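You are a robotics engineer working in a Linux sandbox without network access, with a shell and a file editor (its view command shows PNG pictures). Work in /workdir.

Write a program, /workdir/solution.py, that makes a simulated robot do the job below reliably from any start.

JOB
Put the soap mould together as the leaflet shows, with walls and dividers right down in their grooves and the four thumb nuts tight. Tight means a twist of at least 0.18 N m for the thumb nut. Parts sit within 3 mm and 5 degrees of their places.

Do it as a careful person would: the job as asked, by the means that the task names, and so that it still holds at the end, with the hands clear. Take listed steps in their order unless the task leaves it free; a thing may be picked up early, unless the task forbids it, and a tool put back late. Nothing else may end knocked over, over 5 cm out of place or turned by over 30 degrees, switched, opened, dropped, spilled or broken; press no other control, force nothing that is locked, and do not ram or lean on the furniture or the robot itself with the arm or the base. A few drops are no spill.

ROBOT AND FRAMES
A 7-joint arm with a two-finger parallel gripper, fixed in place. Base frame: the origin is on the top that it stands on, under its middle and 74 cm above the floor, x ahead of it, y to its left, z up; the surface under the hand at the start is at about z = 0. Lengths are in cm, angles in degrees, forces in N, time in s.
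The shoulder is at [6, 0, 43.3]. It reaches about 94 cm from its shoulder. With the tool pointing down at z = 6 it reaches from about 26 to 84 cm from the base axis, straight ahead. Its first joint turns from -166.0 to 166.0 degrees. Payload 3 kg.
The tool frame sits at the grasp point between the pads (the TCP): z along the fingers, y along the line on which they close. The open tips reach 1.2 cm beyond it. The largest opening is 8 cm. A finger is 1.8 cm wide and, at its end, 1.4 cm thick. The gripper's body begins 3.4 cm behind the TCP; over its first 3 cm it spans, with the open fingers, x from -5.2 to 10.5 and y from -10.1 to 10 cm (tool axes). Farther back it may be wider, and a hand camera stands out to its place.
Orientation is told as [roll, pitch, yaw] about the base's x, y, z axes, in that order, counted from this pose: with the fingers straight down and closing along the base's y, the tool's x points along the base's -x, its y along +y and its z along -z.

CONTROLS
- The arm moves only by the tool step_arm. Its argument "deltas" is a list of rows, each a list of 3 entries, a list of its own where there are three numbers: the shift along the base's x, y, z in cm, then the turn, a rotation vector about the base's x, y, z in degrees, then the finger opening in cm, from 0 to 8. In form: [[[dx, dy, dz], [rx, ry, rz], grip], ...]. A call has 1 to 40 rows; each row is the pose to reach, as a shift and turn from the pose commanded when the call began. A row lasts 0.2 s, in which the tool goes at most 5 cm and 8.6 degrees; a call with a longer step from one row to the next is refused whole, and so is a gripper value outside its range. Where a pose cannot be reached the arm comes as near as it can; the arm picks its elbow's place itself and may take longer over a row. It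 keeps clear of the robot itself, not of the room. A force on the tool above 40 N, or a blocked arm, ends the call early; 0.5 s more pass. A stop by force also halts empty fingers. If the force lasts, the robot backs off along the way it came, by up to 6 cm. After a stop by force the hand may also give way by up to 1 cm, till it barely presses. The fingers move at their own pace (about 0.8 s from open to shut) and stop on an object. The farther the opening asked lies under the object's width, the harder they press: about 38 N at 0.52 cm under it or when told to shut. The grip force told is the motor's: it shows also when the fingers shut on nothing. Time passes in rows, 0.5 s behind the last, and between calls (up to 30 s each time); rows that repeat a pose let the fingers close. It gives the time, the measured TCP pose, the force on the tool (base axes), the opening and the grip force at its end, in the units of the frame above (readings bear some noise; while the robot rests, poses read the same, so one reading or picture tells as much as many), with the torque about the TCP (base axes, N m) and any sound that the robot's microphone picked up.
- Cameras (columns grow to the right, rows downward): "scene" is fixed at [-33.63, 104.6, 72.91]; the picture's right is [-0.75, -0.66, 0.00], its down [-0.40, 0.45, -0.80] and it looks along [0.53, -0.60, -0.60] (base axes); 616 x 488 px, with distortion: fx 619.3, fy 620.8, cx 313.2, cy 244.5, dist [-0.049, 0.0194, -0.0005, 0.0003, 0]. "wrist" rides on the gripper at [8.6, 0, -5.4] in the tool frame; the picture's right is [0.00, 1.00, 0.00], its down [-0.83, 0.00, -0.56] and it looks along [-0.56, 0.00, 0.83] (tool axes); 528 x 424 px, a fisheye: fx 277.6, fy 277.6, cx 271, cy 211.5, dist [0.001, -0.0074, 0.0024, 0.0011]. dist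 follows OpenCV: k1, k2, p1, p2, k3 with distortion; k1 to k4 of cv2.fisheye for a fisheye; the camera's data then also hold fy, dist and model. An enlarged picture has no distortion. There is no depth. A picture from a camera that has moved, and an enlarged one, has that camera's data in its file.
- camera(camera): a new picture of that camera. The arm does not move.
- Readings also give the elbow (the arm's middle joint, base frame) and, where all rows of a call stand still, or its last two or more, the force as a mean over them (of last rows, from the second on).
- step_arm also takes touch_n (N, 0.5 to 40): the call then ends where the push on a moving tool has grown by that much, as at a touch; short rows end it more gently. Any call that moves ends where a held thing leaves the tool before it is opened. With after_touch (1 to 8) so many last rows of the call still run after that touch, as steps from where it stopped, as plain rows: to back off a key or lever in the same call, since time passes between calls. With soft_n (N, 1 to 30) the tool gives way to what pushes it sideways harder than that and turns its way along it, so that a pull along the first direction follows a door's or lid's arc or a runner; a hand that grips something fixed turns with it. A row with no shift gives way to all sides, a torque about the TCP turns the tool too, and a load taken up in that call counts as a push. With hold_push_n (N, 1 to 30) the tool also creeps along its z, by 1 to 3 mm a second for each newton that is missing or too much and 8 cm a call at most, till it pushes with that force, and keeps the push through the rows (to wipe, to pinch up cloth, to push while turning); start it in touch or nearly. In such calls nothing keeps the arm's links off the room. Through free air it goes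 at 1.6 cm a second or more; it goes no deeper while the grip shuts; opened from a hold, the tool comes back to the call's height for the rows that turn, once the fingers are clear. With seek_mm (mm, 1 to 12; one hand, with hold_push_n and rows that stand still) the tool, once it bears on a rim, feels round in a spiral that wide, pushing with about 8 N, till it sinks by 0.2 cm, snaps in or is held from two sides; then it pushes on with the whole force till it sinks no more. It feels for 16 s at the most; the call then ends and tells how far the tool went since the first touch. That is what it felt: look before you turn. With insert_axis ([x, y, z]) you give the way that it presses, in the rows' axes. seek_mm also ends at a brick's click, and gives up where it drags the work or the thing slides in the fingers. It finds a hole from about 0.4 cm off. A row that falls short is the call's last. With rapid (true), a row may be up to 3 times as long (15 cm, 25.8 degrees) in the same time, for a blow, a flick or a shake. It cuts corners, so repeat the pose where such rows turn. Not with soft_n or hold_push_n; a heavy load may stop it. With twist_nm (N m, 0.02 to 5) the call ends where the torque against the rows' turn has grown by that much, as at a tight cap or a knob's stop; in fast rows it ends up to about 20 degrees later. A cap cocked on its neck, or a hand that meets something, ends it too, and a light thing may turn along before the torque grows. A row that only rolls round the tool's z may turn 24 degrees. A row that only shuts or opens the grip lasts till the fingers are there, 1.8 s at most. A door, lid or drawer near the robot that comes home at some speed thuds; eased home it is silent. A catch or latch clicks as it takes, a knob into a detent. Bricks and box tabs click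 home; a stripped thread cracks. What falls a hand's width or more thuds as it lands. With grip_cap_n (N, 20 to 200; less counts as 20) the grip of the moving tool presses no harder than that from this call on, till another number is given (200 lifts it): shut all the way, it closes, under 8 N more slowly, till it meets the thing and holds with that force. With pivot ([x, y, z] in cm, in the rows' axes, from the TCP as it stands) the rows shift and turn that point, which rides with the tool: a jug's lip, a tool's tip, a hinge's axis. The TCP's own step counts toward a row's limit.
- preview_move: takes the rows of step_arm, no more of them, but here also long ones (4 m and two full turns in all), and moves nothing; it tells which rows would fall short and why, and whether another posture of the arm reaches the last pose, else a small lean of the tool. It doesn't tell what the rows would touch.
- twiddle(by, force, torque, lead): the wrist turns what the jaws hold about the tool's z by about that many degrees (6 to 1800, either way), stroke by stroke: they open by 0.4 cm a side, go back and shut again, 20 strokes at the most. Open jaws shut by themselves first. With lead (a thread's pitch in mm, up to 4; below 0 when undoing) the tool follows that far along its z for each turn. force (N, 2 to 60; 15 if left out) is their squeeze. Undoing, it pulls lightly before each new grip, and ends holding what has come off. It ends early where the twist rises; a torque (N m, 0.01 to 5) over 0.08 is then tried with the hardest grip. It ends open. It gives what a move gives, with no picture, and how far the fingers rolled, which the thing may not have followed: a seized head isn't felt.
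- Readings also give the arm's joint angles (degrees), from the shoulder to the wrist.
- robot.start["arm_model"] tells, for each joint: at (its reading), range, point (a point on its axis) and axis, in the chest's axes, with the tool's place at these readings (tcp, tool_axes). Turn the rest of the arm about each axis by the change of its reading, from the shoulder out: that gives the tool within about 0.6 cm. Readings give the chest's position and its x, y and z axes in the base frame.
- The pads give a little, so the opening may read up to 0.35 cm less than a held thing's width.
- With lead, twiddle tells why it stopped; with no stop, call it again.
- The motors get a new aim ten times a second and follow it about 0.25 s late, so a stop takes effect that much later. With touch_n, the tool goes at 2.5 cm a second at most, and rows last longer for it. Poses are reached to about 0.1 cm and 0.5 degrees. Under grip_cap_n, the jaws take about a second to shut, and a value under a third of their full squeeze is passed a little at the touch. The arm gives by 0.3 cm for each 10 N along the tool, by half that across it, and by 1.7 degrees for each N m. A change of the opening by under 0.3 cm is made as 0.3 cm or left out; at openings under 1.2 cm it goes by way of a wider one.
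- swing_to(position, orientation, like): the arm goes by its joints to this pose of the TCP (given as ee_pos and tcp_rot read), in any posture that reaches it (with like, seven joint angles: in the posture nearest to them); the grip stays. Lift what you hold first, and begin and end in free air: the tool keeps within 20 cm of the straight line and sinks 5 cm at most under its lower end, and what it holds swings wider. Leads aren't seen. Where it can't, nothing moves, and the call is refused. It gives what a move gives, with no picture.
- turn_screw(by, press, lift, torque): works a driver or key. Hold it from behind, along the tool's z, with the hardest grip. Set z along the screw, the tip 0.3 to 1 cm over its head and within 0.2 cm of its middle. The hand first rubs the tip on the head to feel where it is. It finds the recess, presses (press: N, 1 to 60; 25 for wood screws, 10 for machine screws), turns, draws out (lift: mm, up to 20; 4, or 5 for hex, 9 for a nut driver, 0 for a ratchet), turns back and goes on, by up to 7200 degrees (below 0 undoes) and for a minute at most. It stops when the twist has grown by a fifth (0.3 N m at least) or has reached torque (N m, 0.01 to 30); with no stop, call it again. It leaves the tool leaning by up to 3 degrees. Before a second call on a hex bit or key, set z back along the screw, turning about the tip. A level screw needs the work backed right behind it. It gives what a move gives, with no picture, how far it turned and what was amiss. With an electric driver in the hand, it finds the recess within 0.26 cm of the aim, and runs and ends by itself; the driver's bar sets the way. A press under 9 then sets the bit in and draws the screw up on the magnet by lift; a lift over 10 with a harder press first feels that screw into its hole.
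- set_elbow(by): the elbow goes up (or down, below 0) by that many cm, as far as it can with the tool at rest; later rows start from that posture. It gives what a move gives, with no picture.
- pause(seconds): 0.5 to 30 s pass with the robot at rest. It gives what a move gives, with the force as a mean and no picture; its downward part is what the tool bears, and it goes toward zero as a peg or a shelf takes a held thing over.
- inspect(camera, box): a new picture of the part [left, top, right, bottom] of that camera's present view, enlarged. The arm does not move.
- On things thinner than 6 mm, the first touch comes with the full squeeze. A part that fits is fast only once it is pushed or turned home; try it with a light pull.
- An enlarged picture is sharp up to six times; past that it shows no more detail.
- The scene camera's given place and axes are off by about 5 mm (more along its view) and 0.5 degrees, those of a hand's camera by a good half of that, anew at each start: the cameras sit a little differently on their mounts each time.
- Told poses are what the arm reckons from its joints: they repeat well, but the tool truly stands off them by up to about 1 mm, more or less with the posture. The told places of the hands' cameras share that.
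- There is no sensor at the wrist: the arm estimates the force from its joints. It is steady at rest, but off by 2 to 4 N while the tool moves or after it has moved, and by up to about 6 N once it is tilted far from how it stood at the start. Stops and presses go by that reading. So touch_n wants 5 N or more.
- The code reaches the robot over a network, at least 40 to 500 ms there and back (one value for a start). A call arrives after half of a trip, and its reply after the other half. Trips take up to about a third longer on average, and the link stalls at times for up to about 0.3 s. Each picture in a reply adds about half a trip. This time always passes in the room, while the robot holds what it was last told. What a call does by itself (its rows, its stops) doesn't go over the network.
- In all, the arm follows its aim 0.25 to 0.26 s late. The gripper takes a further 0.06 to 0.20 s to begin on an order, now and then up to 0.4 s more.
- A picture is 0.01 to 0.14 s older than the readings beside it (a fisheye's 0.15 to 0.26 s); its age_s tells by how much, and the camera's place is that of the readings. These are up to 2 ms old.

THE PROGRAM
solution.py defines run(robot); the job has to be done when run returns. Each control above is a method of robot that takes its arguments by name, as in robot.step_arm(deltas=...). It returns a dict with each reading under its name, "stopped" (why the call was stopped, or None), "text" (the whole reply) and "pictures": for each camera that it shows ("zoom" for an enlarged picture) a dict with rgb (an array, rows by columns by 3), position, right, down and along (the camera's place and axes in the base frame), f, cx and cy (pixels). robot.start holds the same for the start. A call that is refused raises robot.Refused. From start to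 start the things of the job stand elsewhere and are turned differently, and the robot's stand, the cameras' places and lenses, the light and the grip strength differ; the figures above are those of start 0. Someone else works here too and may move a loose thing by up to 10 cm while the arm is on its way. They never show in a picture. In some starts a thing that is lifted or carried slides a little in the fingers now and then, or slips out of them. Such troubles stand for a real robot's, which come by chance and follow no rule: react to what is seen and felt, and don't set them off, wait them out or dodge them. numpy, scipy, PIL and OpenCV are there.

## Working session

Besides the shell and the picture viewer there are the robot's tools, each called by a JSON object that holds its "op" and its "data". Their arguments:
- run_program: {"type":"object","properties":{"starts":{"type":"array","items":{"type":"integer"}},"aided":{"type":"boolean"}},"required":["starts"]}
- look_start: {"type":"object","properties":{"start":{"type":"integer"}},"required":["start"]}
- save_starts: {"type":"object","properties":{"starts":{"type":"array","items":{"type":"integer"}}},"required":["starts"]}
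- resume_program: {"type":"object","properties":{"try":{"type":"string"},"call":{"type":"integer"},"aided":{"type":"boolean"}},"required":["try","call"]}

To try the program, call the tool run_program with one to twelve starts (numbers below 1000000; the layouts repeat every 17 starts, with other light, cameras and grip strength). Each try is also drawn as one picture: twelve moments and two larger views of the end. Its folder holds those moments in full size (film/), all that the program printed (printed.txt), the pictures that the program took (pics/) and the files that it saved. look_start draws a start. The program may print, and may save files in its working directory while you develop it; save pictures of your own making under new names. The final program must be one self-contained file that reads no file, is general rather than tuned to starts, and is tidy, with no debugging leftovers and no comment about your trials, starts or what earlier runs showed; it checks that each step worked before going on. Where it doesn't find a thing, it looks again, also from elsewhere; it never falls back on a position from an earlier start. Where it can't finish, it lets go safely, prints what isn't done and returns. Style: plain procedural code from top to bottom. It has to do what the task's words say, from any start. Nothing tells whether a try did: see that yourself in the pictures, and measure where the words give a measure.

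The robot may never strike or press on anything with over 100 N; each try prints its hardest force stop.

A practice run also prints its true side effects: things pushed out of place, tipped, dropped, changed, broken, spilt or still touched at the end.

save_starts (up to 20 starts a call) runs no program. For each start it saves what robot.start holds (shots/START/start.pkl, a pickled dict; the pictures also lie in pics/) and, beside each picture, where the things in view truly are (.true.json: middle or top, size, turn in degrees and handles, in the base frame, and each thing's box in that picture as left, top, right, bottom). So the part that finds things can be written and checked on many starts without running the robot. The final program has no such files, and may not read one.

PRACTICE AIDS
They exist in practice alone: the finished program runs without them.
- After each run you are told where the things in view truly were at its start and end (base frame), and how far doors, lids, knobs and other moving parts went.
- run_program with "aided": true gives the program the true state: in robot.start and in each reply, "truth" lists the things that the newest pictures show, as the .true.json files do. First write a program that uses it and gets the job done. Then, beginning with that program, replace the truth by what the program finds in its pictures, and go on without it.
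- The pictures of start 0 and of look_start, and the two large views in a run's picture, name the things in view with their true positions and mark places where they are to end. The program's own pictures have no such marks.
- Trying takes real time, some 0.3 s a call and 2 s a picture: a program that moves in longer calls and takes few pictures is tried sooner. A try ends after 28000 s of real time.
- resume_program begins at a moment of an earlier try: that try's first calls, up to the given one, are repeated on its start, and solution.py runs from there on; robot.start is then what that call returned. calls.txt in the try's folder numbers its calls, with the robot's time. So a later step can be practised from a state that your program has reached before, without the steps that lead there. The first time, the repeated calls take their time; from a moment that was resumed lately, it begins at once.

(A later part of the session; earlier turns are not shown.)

{"op": "run_program", "data": {"starts": [1,3,6,10,14,15], "aided": true}}

```text
start 1: the program ran to its end; ended at 40 s after 25 calls; force stops 0; side effects: none; picture: runs/010_start1/film.png
truly, at the start (base frame, cm): side wall middle [33.5, 50.0, 3.5], turned 180.0 degrees; end wall middle [34.5, 56.0, 3.5], turned 180.0 degrees; clamp bar middle [37.1, 69.4, 1.8], turned 69.0 degrees; side wall middle [33.5, 12.0, 3.5], turned 0.0 degrees; end wall middle [34.5, 6.0, 3.5], turned 0.0 degrees; clamp bar middle [27.5, -8.2, 1.8], turned -46.0 degrees; long divider middle [34.5, 61.5, 3.4], turned 0.0 degrees; short divider middle [34.5, 0.5, 3.4], turned 0.0 degrees; thumb nut middle [13.7, 46.7, 1.2], turned -172.0 degrees; thumb nut middle [10.7, 33.6, 1.2], turned 2.0 degrees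; thumb nut middle [14.0, 28.1, 1.2], turned -1.0 degrees; thumb nut middle [9.9, 22.3, 1.2], turned -178.0 degrees; mould base middle [34.5, 31.0, 5.4], turned -90.0 degrees; mould work board middle [31.5, 31.0, 1.2], turned -90.0 degrees; soap mould leaflet middle [58.5, 31.0, 13.3], turned -90.0 degrees
truly, at the end (base frame, cm): side wall middle [33.5, 50.0, 3.5], turned 180.0 degrees; end wall middle [34.5, 56.0, 3.5], turned 180.0 degrees; clamp bar middle [37.1, 69.4, 1.8], turned 69.0 degrees; side wall middle [33.5, 12.0, 3.5], turned 0.0 degrees; end wall middle [34.5, 6.0, 3.5], turned 0.0 degrees; clamp bar middle [27.5, -8.2, 1.8], turned -46.0 degrees; long divider middle [34.5, 61.5, 3.4], turned 0.0 degrees; short divider middle [34.5, 0.5, 3.4], turned 0.0 degrees; thumb nut middle [13.7, 46.7, 1.2], turned -172.0 degrees; thumb nut middle [10.7, 33.6, 1.2], turned 2.0 degrees; thumb nut middle [14.0, 28.1, 1.2], turned -1.0 degrees; thumb nut middle [9.9, 22.3, 1.2], turned -178.0 degrees; mould work board middle [31.5, 31.0, 1.2], turned -90.0 degrees; mould base middle [34.5, 31.0, 5.4], turned -90.0 degrees
wing a place is out of reach
bar a place is out of reach
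x

start 3: the program ran to its end; ended at 41 s after 29 calls; force stops 0; side effects: none; picture: runs/010_start3/film.png
truly, at the start (base frame, cm): side wall middle [33.5, 55.0, 3.5], turned -180.0 degrees; end wall middle [34.5, 61.0, 3.5], turned -180.0 degrees; clamp bar middle [31.7, 76.5, 1.7], turned -71.0 degrees; side wall middle [33.5, 17.0, 3.5], turned 0.0 degrees; end wall middle [34.5, 11.0, 3.5], turned 0.0 degrees; clamp bar middle [39.8, -1.4, 1.8], turned -91.0 degrees; long divider middle [34.5, 66.5, 3.4], turned 0.0 degrees; short divider middle [34.5, 5.5, 3.4], turned 0.0 degrees; thumb nut middle [19.0, 43.7, 2.4], turned -21.0 degrees; thumb nut middle [19.0, 39.5, 2.4], turned -90.0 degrees; thumb nut middle [18.1, 34.0, 2.4], turned 160.0 degrees; thumb nut middle [11.4, 32.2, 1.2], turned -139.0 degrees; mould base middle [34.5, 36.0, 5.4], turned -90.0 degrees; mould work board middle [31.5, 36.0, 1.2], turned -90.0 degrees; soap mould leaflet middle [58.5, 36.0, 13.3], turned -90.0 degrees
truly, at the end (base frame, cm): side wall middle [33.5, 55.0, 3.5], turned -180.0 degrees; end wall middle [34.5, 61.0, 3.5], turned -180.0 degrees; clamp bar middle [31.7, 76.5, 1.7], turned -71.0 degrees; side wall middle [33.5, 17.0, 3.5], turned 0.0 degrees; end wall middle [34.5, 11.0, 3.5], turned 0.0 degrees; clamp bar middle [39.8, -1.4, 1.8], turned -91.0 degrees; long divider middle [34.5, 66.5, 3.4], turned 0.0 degrees; short divider middle [34.5, 5.5, 3.4], turned 0.0 degrees; thumb nut middle [19.0, 43.7, 2.4], turned -21.0 degrees; thumb nut middle [19.0, 39.5, 2.4], turned -90.0 degrees; thumb nut middle [18.1, 34.0, 2.4], turned 160.0 degrees; thumb nut middle [11.4, 32.2, 1.2], turned -139.0 degrees; mould work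 board middle [31.5, 36.0, 1.2], turned -90.0 degrees; mould base middle [34.5, 36.0, 5.4], turned -90.0 degrees; soap mould leaflet middle [58.5, 36.0, 13.3], turned -90.0 degrees
wing a place is out of reach
x

start 6: the program ran to its end; ended at 54 s after 36 calls; force stops 0; side effects: none; picture: runs/010_start6/film.png
truly, at the start (base frame, cm): side wall middle [20.0, 33.5, 3.5], turned -90.0 degrees; end wall middle [14.0, 34.5, 3.5], turned -90.0 degrees; clamp bar middle [0.2, 40.2, 1.8], turned 28.0 degrees; side wall middle [58.0, 33.5, 3.5], turned 90.0 degrees; end wall middle [64.0, 34.5, 3.5], turned 90.0 degrees; clamp bar middle [82.0, 33.1, 1.5], turned -65.0 degrees; long divider middle [8.5, 34.5, 3.4], turned 90.0 degrees; short divider middle [69.5, 34.5, 3.4], turned 90.0 degrees; thumb nut middle [31.8, 10.4, 1.2], turned -114.0 degrees; thumb nut middle [34.8, 16.1, 2.4], turned -14.0 degrees; thumb nut middle [42.4, 15.2, 2.4], turned 111.0 degrees; thumb nut middle [46.9, 13.2, 1.3], turned 1.0 degrees; soap mould leaflet middle [39.0, 58.5, 13.3], turned 0.0 degrees; mould base middle [39.0, 34.5, 5.4], turned 0.0 degrees; mould work board middle [39.0, 31.5, 1.2], turned 0.0 degrees
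truly, at the end (base frame, cm): side wall middle [20.0, 33.5, 3.5], turned -90.0 degrees; end wall middle [14.0, 34.5, 3.5], turned -90.0 degrees; clamp bar middle [0.2, 40.2, 1.8], turned 28.0 degrees; side wall middle [58.0, 33.5, 3.5], turned 90.0 degrees; end wall middle [64.0, 34.5, 3.5], turned 90.0 degrees; clamp bar middle [82.0, 33.1, 1.5], turned -65.0 degrees; long divider middle [8.5, 34.5, 3.4], turned 90.0 degrees; short divider middle [69.5, 34.5, 3.4], turned 90.0 degrees; thumb nut middle [31.8, 10.4, 1.2], turned -114.0 degrees; thumb nut middle [34.8, 16.1, 2.4], turned -14.0 degrees; thumb nut middle [42.4, 15.2, 2.4], turned 111.0 degrees; thumb nut middle [46.9, 13.2, 1.3], turned 1.0 degrees; mould work board middle [39.0, 31.5, 1.2], turned 0.0 degrees; mould base middle [39.0, 34.5, 5.4], turned 0.0 degrees
x

start 10: the program ran to its end; ended at 39 s after 32 calls; force stops 0; side effects: none; picture: runs/010_start10/film.png
truly, at the start (base frame, cm): side wall middle [33.5, 55.0, 3.5], turned -180.0 degrees; end wall middle [34.5, 61.0, 3.5], turned -180.0 degrees; clamp bar middle [34.0, 75.3, 1.8], turned -106.0 degrees; side wall middle [33.5, 17.0, 3.5], turned 0.0 degrees; end wall middle [34.5, 11.0, 3.5], turned 0.0 degrees; clamp bar middle [33.2, -6.5, 1.5], turned -16.0 degrees; long divider middle [34.5, 66.5, 3.4], turned 0.0 degrees; short divider middle [34.5, 5.5, 3.4], turned 0.0 degrees; thumb nut middle [11.0, 44.9, 1.2], turned 6.0 degrees; thumb nut middle [15.9, 37.1, 2.4], turned -89.0 degrees; thumb nut middle [10.6, 34.3, 1.2], turned -113.0 degrees; thumb nut middle [13.7, 28.4, 1.2], turned 89.0 degrees; mould base middle [34.5, 36.0, 5.4], turned -90.0 degrees; mould work board middle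 [31.5, 36.0, 1.2], turned -90.0 degrees; soap mould leaflet middle [58.5, 36.0, 13.3], turned -90.0 degrees
truly, at the end (base frame, cm): side wall middle [33.5, 55.0, 3.5], turned -180.0 degrees; end wall middle [34.5, 61.0, 3.5], turned -180.0 degrees; clamp bar middle [34.0, 75.3, 1.8], turned -106.0 degrees; side wall middle [33.5, 17.0, 3.5], turned 0.0 degrees; end wall middle [34.5, 11.0, 3.5], turned 0.0 degrees; clamp bar middle [33.2, -6.5, 1.5], turned -16.0 degrees; long divider middle [34.5, 66.5, 3.4], turned 0.0 degrees; short divider middle [34.5, 5.5, 3.4], turned 0.0 degrees; thumb nut middle [11.0, 44.9, 1.2], turned 6.0 degrees; thumb nut middle [15.9, 37.1, 2.4], turned -89.0 degrees; thumb nut middle [10.6, 34.3, 1.2], turned -113.0 degrees; thumb nut middle [13.7, 28.4, 1.2], turned 89.0 degrees; mould work board middle [31.5, 36.0, 1.2], turned -90.0 degrees; mould base middle [34.5, 36.0, 5.4], turned -90.0 degrees; soap mould leaflet middle [58.5, 36.0, 13.3], turned -90.0 degrees
wing a place is out of reach
x

start 14: the program ran to its end; ended at 40 s after 25 calls; force stops 0; side effects: none; picture: runs/010_start14/film.png
truly, at the start (base frame, cm): side wall middle [33.5, 55.0, 3.5], turned -180.0 degrees; end wall middle [34.5, 61.0, 3.5], turned -180.0 degrees; clamp bar middle [34.3, 75.8, 1.8], turned -46.0 degrees; side wall middle [33.5, 17.0, 3.5], turned 0.0 degrees; end wall middle [34.5, 11.0, 3.5], turned 0.0 degrees; clamp bar middle [34.3, -3.8, 1.8], turned 44.0 degrees; long divider middle [34.5, 66.5, 3.4], turned 0.0 degrees; short divider middle [34.5, 5.5, 3.4], turned 0.0 degrees; thumb nut middle [9.4, 52.6, 1.2], turned -61.0 degrees; thumb nut middle [14.0, 39.3, 1.2], turned 145.0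 degrees; thumb nut middle [13.9, 29.9, 1.2], turned -170.0 degrees; thumb nut middle [17.1, 23.2, 2.4], turned -59.0 degrees; soap mould leaflet middle [58.5, 36.0, 13.3], turned -90.0 degrees; mould base middle [34.5, 36.0, 5.4], turned -90.0 degrees; mould work board middle [31.5, 36.0, 1.2], turned -90.0 degrees
truly, at the end (base frame, cm): side wall middle [33.5, 55.0, 3.5], turned -180.0 degrees; end wall middle [34.5, 61.0, 3.5], turned -180.0 degrees; clamp bar middle [34.3, 75.8, 1.8], turned -46.0 degrees; side wall middle [33.5, 17.0, 3.5], turned 0.0 degrees; end wall middle [34.5, 11.0, 3.5], turned 0.0 degrees; clamp bar middle [34.3, -3.8, 1.8], turned 44.0 degrees; long divider middle [34.5, 66.5, 3.4], turned 0.0 degrees; short divider middle [34.5, 5.5, 3.4], turned 0.0 degrees; thumb nut middle [9.4, 52.6, 1.2], turned -61.0 degrees; thumb nut middle [14.0, 39.3, 1.2], turned 145.0 degrees; thumb nut middle [13.9, 29.9, 1.2], turned -170.0 degrees; thumb nut middle [17.1, 23.2, 2.4], turned -59.0 degrees; mould work board middle [31.5, 36.0, 1.2], turned -90.0 degrees; mould base middle [34.5, 36.0, 5.4], turned -90.0 degrees; soap mould leaflet middle [58.5, 36.0, 13.3], turned -90.0 degrees
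wing a place is out of reach
bar a place is out of reach
x

start 15: the program ran to its end; ended at 38 s after 29 calls; force stops 0; side effects: none; picture: runs/010_start15/film.png
truly, at the start (base frame, cm): side wall middle [33.5, 60.0, 3.5], turned -180.0 degrees; end wall middle [34.5, 66.0, 3.5], turned -180.0 degrees; clamp bar middle [28.9, 78.8, 1.8], turned -119.0 degrees; side wall middle [33.5, 22.0, 3.5], turned 0.0 degrees; end wall middle [34.5, 16.0, 3.5], turned 0.0 degrees; clamp bar middle [32.7, -4.4, 1.2], turned -53.0 degrees; long divider middle [34.5, 71.5, 3.4], turned 0.0 degrees; short divider middle [34.5, 10.5, 3.4], turned 0.0 degrees; thumb nut middle [9.5, 51.3, 1.2], turned 61.0 degrees; thumb nut middle [13.6, 45.1, 1.2], turned 117.0 degrees; thumb nut middle [17.5, 37.0, 2.4], turned -98.0 degrees; thumb nut middle [19.0, 30.5, 2.4], turned -90.0 degrees; mould base middle [34.5, 41.0, 5.4], turned -90.0 degrees; mould work board middle [31.5, 41.0, 1.2], turned -90.0 degrees
truly, at the end (base frame, cm): side wall middle [33.5, 60.0, 3.5], turned -180.0 degrees; end wall middle [34.5, 66.0, 3.5], turned -180.0 degrees; clamp bar middle [28.9, 78.8, 1.8], turned -119.0 degrees; side wall middle [33.5, 22.0, 3.5], turned 0.0 degrees; end wall middle [34.5, 16.0, 3.5], turned 0.0 degrees; clamp bar middle [32.7, -4.4, 1.2], turned -53.0 degrees; long divider middle [34.5, 71.5, 3.4], turned 0.0 degrees; short divider middle [34.5, 10.5, 3.4], turned 0.0 degrees; thumb nut middle [9.5, 51.3, 1.2], turned 61.0 degrees; thumb nut middle [13.6, 45.1, 1.2], turned 117.0 degrees; thumb nut middle [17.5, 37.0, 2.4], turned -98.0 degrees; thumb nut middle [19.0, 30.5, 2.4], turned -90.0 degrees; mould work board middle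 [31.5, 41.0, 1.2], turned -90.0 degrees; mould base middle [34.5, 41.0, 5.4], turned -90.0 degrees
wing a place is out of reach
x
```

```bash
cd /workdir && ls -la . src dev runs && cat src/10_head.py src/20_arm.py src/30_cam.py
```

```text
.:
total 52
drwxr-xr-x  8 agent agent  4096 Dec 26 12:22 .
drwxr-xr-x 22 root  root   4096 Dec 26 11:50 ..
drwxr-xr-x  2 agent agent  4096 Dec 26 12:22 dev
drwxr-xr-x  2 agent agent  4096 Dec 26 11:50 pics
drwxr-xr-x 16 agent agent  4096 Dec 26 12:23 runs
drwxr-xr-x 26 agent agent  4096 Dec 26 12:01 shots
-rw-r--r--  1 agent agent 16659 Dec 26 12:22 solution.py
drwxr-xr-x  2 agent agent  4096 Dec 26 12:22 src
drwxr-xr-x  3 agent agent  4096 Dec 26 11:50 start0

dev:
total 60
drwxr-xr-x 2 agent agent 4096 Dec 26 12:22 .
drwxr-xr-x 8 agent agent 4096 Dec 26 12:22 ..
-rw-r--r-- 1 agent agent 5869 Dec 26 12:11 base.py
-rw-r--r-- 1 agent agent  783 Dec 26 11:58 e1.py
-rw-r--r-- 1 agent agent 1416 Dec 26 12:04 e2.py
-rw-r--r-- 1 agent agent 1543 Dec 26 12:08 e3.py
-rw-r--r-- 1 agent agent 1099 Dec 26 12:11 e4.py
-rw-r--r-- 1 agent agent  529 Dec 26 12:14 e5.py
-rw-r--r-- 1 agent agent 2068 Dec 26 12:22 e6.py
-rw-r--r-- 1 agent agent  923 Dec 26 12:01 mont.py
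-rw-r--r-- 1 agent agent 1062 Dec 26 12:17 t1.py
-rw-r--r-- 1 agent agent 2502 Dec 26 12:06 t2.py
-rw-r--r-- 1 agent agent  367 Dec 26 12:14 t3.py
-rw-r--r-- 1 agent agent 2511 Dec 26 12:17 t4.py

runs:
total 64
drwxr-xr-x 16 agent agent 4096 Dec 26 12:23 .
drwxr-xr-x  8 agent agent 4096 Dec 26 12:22 ..
drwxr-xr-x  3 agent agent 4096 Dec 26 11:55 002_start1
drwxr-xr-x  4 agent agent 4096 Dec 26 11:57 003_start0
drwxr-xr-x  4 agent agent 4096 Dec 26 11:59 004_start0
drwxr-xr-x  4 agent agent 4096 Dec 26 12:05 006_start0
drwxr-xr-x  4 agent agent 4096 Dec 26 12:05 006_start4
drwxr-xr-x  4 agent agent 4096 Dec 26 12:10 007_start1
drwxr-xr-x  4 agent agent 4096 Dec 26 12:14 008_start0
drwxr-xr-x  4 agent agent 4096 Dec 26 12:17 009_start0
drwxr-xr-x  4 agent agent 4096 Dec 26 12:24 010_start1
drwxr-xr-x  4 agent agent 4096 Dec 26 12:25 010_start10
drwxr-xr-x  4 agent agent 4096 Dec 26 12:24 010_start14
drwxr-xr-x  4 agent agent 4096 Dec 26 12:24 010_start15
drwxr-xr-x  4 agent agent 4096 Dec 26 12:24 010_start3
drwxr-xr-x  4 agent agent 4096 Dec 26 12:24 010_start6

src:
total 28
drwxr-xr-x 2 agent agent 4096 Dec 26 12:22 .
drwxr-xr-x 8 agent agent 4096 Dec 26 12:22 ..
-rw-r--r-- 1 agent agent 3372 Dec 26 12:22 10_head.py
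-rw-r--r-- 1 agent agent 8267 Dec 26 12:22 20_arm.py
-rw-r--r-- 1 agent agent 2952 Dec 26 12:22 30_cam.py
"""Puts the soap mould together: side walls, end walls, dividers, clamp bars, thumb nuts.

Lengths are in cm and angles in degrees. A pose is a 4 x 4 matrix. A part's own frame sits in the
middle of its top face, with x along its length, y toward its grooves and z up.
"""
import itertools
from types import SimpleNamespace as Record

import cv2
import numpy as np
from scipy import ndimage
from scipy.optimize import least_squares
from scipy.spatial.transform import Rotation

# The kit. Notches are (place along the length, width, depth), holes (place, radius).
BASE = Record(name="base", size=(26.6, 17.2, 0.2), notches=[], holes=[], stuff="white")
SIDE = Record(name="side wall", size=(26.0, 2.0, 4.5), stuff="wood",
              notches=[(-9.6, 1.3, 0.6), (0.0, 0.5, 0.6), (9.6, 1.3, 0.6)],
              holes=[(-11.2, 0.375), (11.2, 0.375)])
END = Record(name="end wall", size=(12.7, 1.2, 4.5), stuff="wood", notches=[(0.0, 0.5, 0.4)], holes=[])
LONG = Record(name="long divider", size=(18.7, 0.4, 4.4), stuff="blue", notches=[(0.0, 0.5, 0.4)], holes=[])
SHORT = Record(name="short divider", size=(12.7, 0.4, 4.4), stuff="blue", notches=[], holes=[])
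BAR = Record(name="clamp bar", size=(17.0, 3.4, 1.2), stuff="red", notches=[],
             holes=[(-6.8, 0.4), (6.8, 0.4)])
NUT = Record(name="thumb nut", size=(2.6, 2.6, 2.4), stuff="black", notches=[], holes=[])
STUD_U, STUD_V, STUD_HEIGHT = 11.2, 6.8, 6.4
BOARD_TOP, BASE_TOP = 1.2, 3.2

# The robot: its hand as boxes in the tool frame, its camera's mount and the stand under it.
TIP = 1.2
HAND_BOXES = [((-2.1, -10.1, -10.0), (2.1, 10.1, -3.4)), ((-5.2, -1.7, -8.2), (-3.0, 1.7, -4.6)),
              ((-4.5, -4.5, -17.0), (4.5, 4.5, -10.0))]
CAMERA_OUTLINE = [(7.6, -6.3), (8.6, -5.6), (9.6, -5.0), (10.9, -7.0), (9.0, -8.3), (6.0, -7.4), (4.0, -8.4)]
LENS = np.array([8.6, 0.0, -5.43])
STAND = ((-20.5, -12.5, 6.8), (15.2, 21.3, 10.2))
SHOULDER = np.array([6.0, 0.0])
DOWN = np.diag([-1.0, 1.0, -1.0])
UP = np.array([0.0, 0.0, 1.0])
TRAVEL_Z = 15.5

S = Record()


class Trouble(Exception):
    """A step did not work out."""


# ---------------------------------------------------------------- poses

def turn(vector):
    return cv2.Rodrigues(np.radians(np.array(vector, float)))[0]


def turn_vector(matrix):
    return Rotation.from_matrix(matrix).as_rotvec(degrees=True)


def pose(place=(0, 0, 0), axes=np.eye(3)):
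    result = np.eye(4)
    result[:3, :3], result[:3, 3] = axes, place
    return result


def level(place, yaw=0.0):
    return pose(place, turn([0, 0, yaw]))


def hand_down(place, yaw):
    """The tool pointing down, its camera looking toward the given yaw."""
    return pose(place, turn([0, 0, yaw]) @ DOWN)


def shifted(frame, shift):
    return pose(frame[:3, 3] + shift, frame[:3, :3])


def apply(frame, points):
    return np.asarray(points, float) @ frame[:3, :3].T + frame[:3, 3]


def inv(frame):
    return np.linalg.inv(frame)


def unit(vector):
    return vector / (np.linalg.norm(vector, axis=-1, keepdims=True) + 1e-12)


def heading(vector):
    return np.degrees(np.arctan2(vector[1], vector[0]))


def wrap(angle, low=-180.0):
    return (angle - low) % 360 + low


def tilt(frame):
    return np.degrees(np.arccos(np.clip(frame[2, 2], -1, 1)))


def apart(a, b):
    """The level distance between two poses."""
    return np.linalg.norm(a[:2, 3] - b[:2, 3])


# ---------------------------------------------------------------- reach and clearance

def forward(joints):
    """The tool's pose, the Jacobian and the joints' places for given joint angles."""
    model, frame, axes, places = S.model, pose(S.chest), [], []
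    for axis, point, angle in zip(model["axis"], model["point"], np.asarray(joints) - model["at"]):
        axis = unit(np.array(axis))
        axes.append(frame[:3, :3] @ axis)
        places.append(apply(frame, point))
        rotation = turn(axis * angle)
        frame = frame @ pose(point - rotation @ point, rotation)
    tool = frame @ pose(model["tcp"], np.array(model["tool_axes"]).T)
    axes, places = np.array(axes), np.array(places)
    return tool, np.vstack([np.cross(axes, tool[:3, 3] - places).T, 30 * axes.T]), places


def posture(tool):
    """Joint angles with the elbow up that reach a pose, or None."""
    low, high = np.array(S.model["range"]).T + np.array([[2, 2, 2, 24, 2, 2, 8], [-2, -2, -2, -1, -2, -2, -8]])
    bearing = heading(tool[:2, 3] - SHOULDER)
    joints = np.array([bearing, 25, 0, 115, 0, 40, wrap(bearing + 90 - heading(tool[:, 1]), -225)])
    for count in range(45):
        now, jacobian, _ = forward(joints)
        error = np.r_[tool[:3, 3] - now[:3, 3], 30 * np.radians(turn_vector(tool[:3, :3] @ now[:3, :3].T))]
        if count > 12 and np.linalg.norm(error) < 0.03:
            return joints
        pull = -np.radians(joints) * [0, 0, 0.3, 0, 0.15, 0, 0] * (count < 25)
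        damping = np.eye(6) * (4 if count < 10 else 0.3)
        change = pull + jacobian.T @ np.linalg.solve(jacobian @ jacobian.T + damping, error - jacobian @ pull)
        joints = np.clip(joints + np.degrees(change) / max(1, abs(change).max() / 0.3), low, high)
    return None


def box(frame, low, high):
    """A box as the way into its frame and its half sizes."""
    low, high = np.array(low, float), np.array(high, float)
    return inv(frame @ pose((low + high) / 2)), (high - low) / 2


def part_box(kind, frame):
    length, width, height = kind.size
    return box(frame, (-length / 2, -width / 2, -height), (length / 2, width / 2, 0))


def box_points(low, high, gap):
    sides = [np.linspace(a, b, int(np.ceil((b - a) / gap)) + 1) for a, b in zip(low, high)]
    points = np.stack(np.meshgrid(*sides), -1).reshape(-1, 3)
    return points[(np.isclose(points, low) | np.isclose(points, high)).any(1)]


def part_points(kind):
    length, width, height = kind.size
    return box_points((-length / 2, -width / 2, -height), (length / 2, width / 2, 0), 0.8)


def finger_boxes(opening):
    half = opening / 2
    one = [((-0.9, half, -1.0), (0.9, half + 1.4, TIP)), ((-1.05, half + 0.8, -3.4), (1.05, half + 2.5, -1.0))]
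    return one + [((low[0], -high[1], low[2]), (high[0], -low[1], high[2])) for low, high in one]


def hand_points(opening):
    return np.vstack([S.body_points] + [box_points(low, high, 0.7) for low, high in finger_boxes(opening)])


def gaps(points, boxes):
    """Each point's distance to the nearest box or the table; below zero inside."""
    result = points[:, 2].copy()
    for into, half in boxes:
        out = abs(apply(into, points)) - half
        result = np.minimum(result, np.linalg.norm(np.maximum(out, 0), axis=1) + np.minimum(out.max(1), 0))
    return result


def obstacles(skip=None):
    """Boxes round everything known, except for one part."""
    return S.fixtures + [part_box(part.kind, part.pose) for part in S.loose + S.fitted if part is not skip]


def clearance(tool, opening, skip=None):
    return gaps(apply(tool, hand_points(opening)), obstacles(skip)).min()


def reachable(tool):
    """Whether the arm reaches a pose with its wrist clear of things."""
    joints = posture(tool)
    if joints is None:
        return False
    return gaps(forward(joints)[2][5:7], S.fixtures).min() > 6.5


# ---------------------------------------------------------------- moving

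def measured():
    axes = Rotation.from_euler("xyz", S.reading["tcp_rot"], degrees=True).as_matrix() @ DOWN
    return pose(S.reading["ee_pos"], axes)


def run_rows(poses, opening=None, **options):
    """Sends the tool through the poses; tells whether it got to the last one unhindered."""
    opening = S.opening if opening is None else opening
    start = S.aim
    rows = [[(row[:3, 3] - start[:3, 3]).tolist(), turn_vector(row[:3, :3] @ start[:3, :3].T).tolist(),
             float(opening)] for row in poses]
    S.reading = S.robot.step_arm(deltas=rows, **options)
    S.opening, now = opening, measured()
    off = np.linalg.norm(now[:3, 3] - poses[-1][:3, 3])
    twist = np.linalg.norm(turn_vector(now[:3, :3] @ poses[-1][:3, :3].T))
    if not S.reading["stopped"] and off < 0.7 and twist < 2.5 and "hold_push_n" not in options:
        S.aim = poses[-1]
        return True
    S.aim = now
    if apart(start, poses[-1]) < 0.01 and apart(start, now) < 0.25 and twist < 1.5:
        S.aim = pose([*start[:2, 3], now[2, 3]], poses[-1][:3, :3])
    return False


def line(start, end, stride=3.0, swing=7.0):
    shift, spin = end[:3, 3] - start[:3, 3], turn_vector(end[:3, :3] @ start[:3, :3].T)
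    count = int(min(38, max(1, np.ceil(np.linalg.norm(shift) / stride), np.ceil(np.linalg.norm(spin) / swing))))
    return [pose(start[:3, 3] + shift * k / count, turn(spin * k / count) @ start[:3, :3])
            for k in range(1, count + 1)]


def move(goal, opening=None, stride=3.0, **options):
    """A straight move; tells whether the tool arrived."""
    return run_rows(line(S.aim, goal, stride) + [goal], opening, **options)


def set_fingers(opening):
    run_rows([S.aim], opening)
    return S.reading["gripper_width"]


def overhead(tool):
    """The upright pose at travelling height from which a low pose is approached."""
    outward = tool[:2, 3] - SHOULDER
    place = SHOULDER + unit(outward) * np.clip(np.linalg.norm(outward), 30.0, 77.5)
    return hand_down([*place, max(tool[2, 3], TRAVEL_Z)], heading(tool[:, 1]) - 90)


def swing(goal, splits=2):
    """A move by the joints, cut into shorter ones where it would bulge out into something."""
    joints, now = posture(goal), np.array(S.reading["joint angles"])
    if joints is None:
        raise Trouble("a place is out of reach")
    points = hand_points(S.opening)
    if S.held is not None:
        points = np.vstack([points, apply(S.held.in_hand, part_points(S.held.kind))])
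    boxes = obstacles(S.held)
    way = [forward(now + (joints - now) * share)[0] for share in np.linspace(0, 1, 13)]
    room = [gaps(apply(tool, points), boxes).min() for tool in way]
    if splits and min(room) < min(room[0], room[-1], 3.0) - 0.6:
        middle = overhead(pose((S.aim[:3, 3] + goal[:3, 3]) / 2 + 2 * UP, way[6][:3, :3]))
        swing(middle, splits - 1)
        swing(goal, splits - 1)
        return
    angles = Rotation.from_matrix(goal[:3, :3] @ DOWN).as_euler("xyz", degrees=True)
    try:
        S.reading = S.robot.swing_to(position=goal[:3, 3].tolist(), orientation=angles.tolist(),
                                     like=joints.tolist())
    except S.robot.Refused as refusal:
        raise Trouble(f"the arm cannot swing there ({refusal})")
    S.aim = goal
    if S.reading["stopped"] or np.linalg.norm(measured()[:3, 3] - goal[:3, 3]) > 1.0:
        S.aim = measured()
        raise Trouble(f"a move was stopped ({S.reading['stopped']})")


def rise():
    """Takes the tool up to travelling height, straight up as far as the arm allows."""
    if S.aim[2, 3] < TRAVEL_Z - 0.1:
        top = overhead(S.aim)
        if apart(top, S.aim) > 0.1:
            move(shifted(S.aim, UP * np.clip(7.0 - S.aim[2, 3], 0.5, 4.0)))
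        move(top)


def travel(goal):
    """Goes over everything to a pose in free air."""
    if apart(S.aim, goal) < 6 and abs(posture_change(goal)) < 20 and min(S.aim[2, 3], goal[2, 3]) > 12:
        if move(goal):
            return
    rise()
    low = goal[2, 3] < TRAVEL_Z - 0.1
    swing(overhead(goal) if low else goal)
    if low and not move(goal):
        raise Trouble("the way down is blocked")


def posture_change(goal):
    """The largest change of a joint angle that a pose takes."""
    joints = posture(goal)
    return 999.0 if joints is None else abs(joints - S.reading["joint angles"]).max()


# ---------------------------------------------------------------- cameras

def camera_view(picture):
    """A picture with its camera's pose as told."""
    axes = np.array([picture["right"], picture["down"], picture["along"]], float).T
    told = pose(picture["position"], Rotation.from_matrix(axes).as_matrix())
    return Record(rgb=np.asarray(picture["rgb"], np.float32), told=told, pose=told,
                  focal=np.array([picture["f"], picture.get("fy", picture["f"])]),
                  centre=np.array([picture["cx"], picture["cy"]]),
                  model=picture.get("model"), dist=picture.get("dist"), hand=[])


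def wrist_view(picture):
    """A wrist picture with the calibrated camera pose, the tool's pose and the hand's boxes."""
    view = camera_view(picture)
    view.pose, view.tool = view.told @ S.lens_error, view.told @ inv(S.mount)
    width = S.reading["gripper_width"]
    view.hand = [box(view.tool, np.array(low) - 0.15, np.array(high) + 0.15)
                 for low, high in finger_boxes(width) + HAND_BOXES[:1]]
    return view


def look():
    S.robot.pause(seconds=0.5)
    return wrist_view(S.robot.camera(camera="wrist")["pictures"]["wrist"])


def project(view, points):
    """Pixel places of points in the base frame."""
    local = (np.asarray(points, float) - view.pose[:3, 3]) @ view.pose[:3, :3]
    if view.model == "fisheye":
        radius = np.hypot(local[..., 0], local[..., 1]) + 1e-9
        angle = np.arctan2(radius, local[..., 2])
        bent = angle * np.polyval([*view.dist[::-1], 1.0], np.minimum(angle, 1.4) ** 2)
        flat = local[..., :2] * (bent / radius)[..., None]
    else:
        flat = local[..., :2] / np.maximum(local[..., 2:], 1e-3)
        if view.dist is not None:
            square = np.minimum((flat ** 2).sum(-1, keepdims=True), 3.0)
            flat = flat * np.polyval([view.dist[4], view.dist[1], view.dist[0], 1.0], square)
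    return flat * view.focal + view.centre


def in_picture(view, pixels, margin=3):
    rows, columns = view.rgb.shape[:2]
    inside = ((pixels > margin) & (pixels < np.array([columns, rows]) - 1 - margin)).all(-1)
    if view.model == "fisheye":
        inside &= np.linalg.norm(pixels - view.centre, axis=-1) < 1.08 * view.focal[0]
    return inside


def hidden(view, points, boxes):
    """Which points lie behind one of the boxes."""
    result = np.zeros(points.shape[:-1], bool)
    for into, half in boxes:
        start = apply(into, view.pose[:3, 3])
        way = apply(into, points) - start + 1e-9
        first, second = (-half - start) / way, (half - start) / way
        enter, leave = np.minimum(first, second).max(-1), np.maximum(first, second).min(-1)
        result |= (enter < leave) & (enter < 1) & (leave > 0)
    return result


def colours(view, pixels):
    pixels = pixels.astype(np.float32)
    return cv2.remap(view.rgb, pixels[..., 0], pixels[..., 1], cv2.INTER_LINEAR, borderMode=cv2.BORDER_REPLICATE)
```

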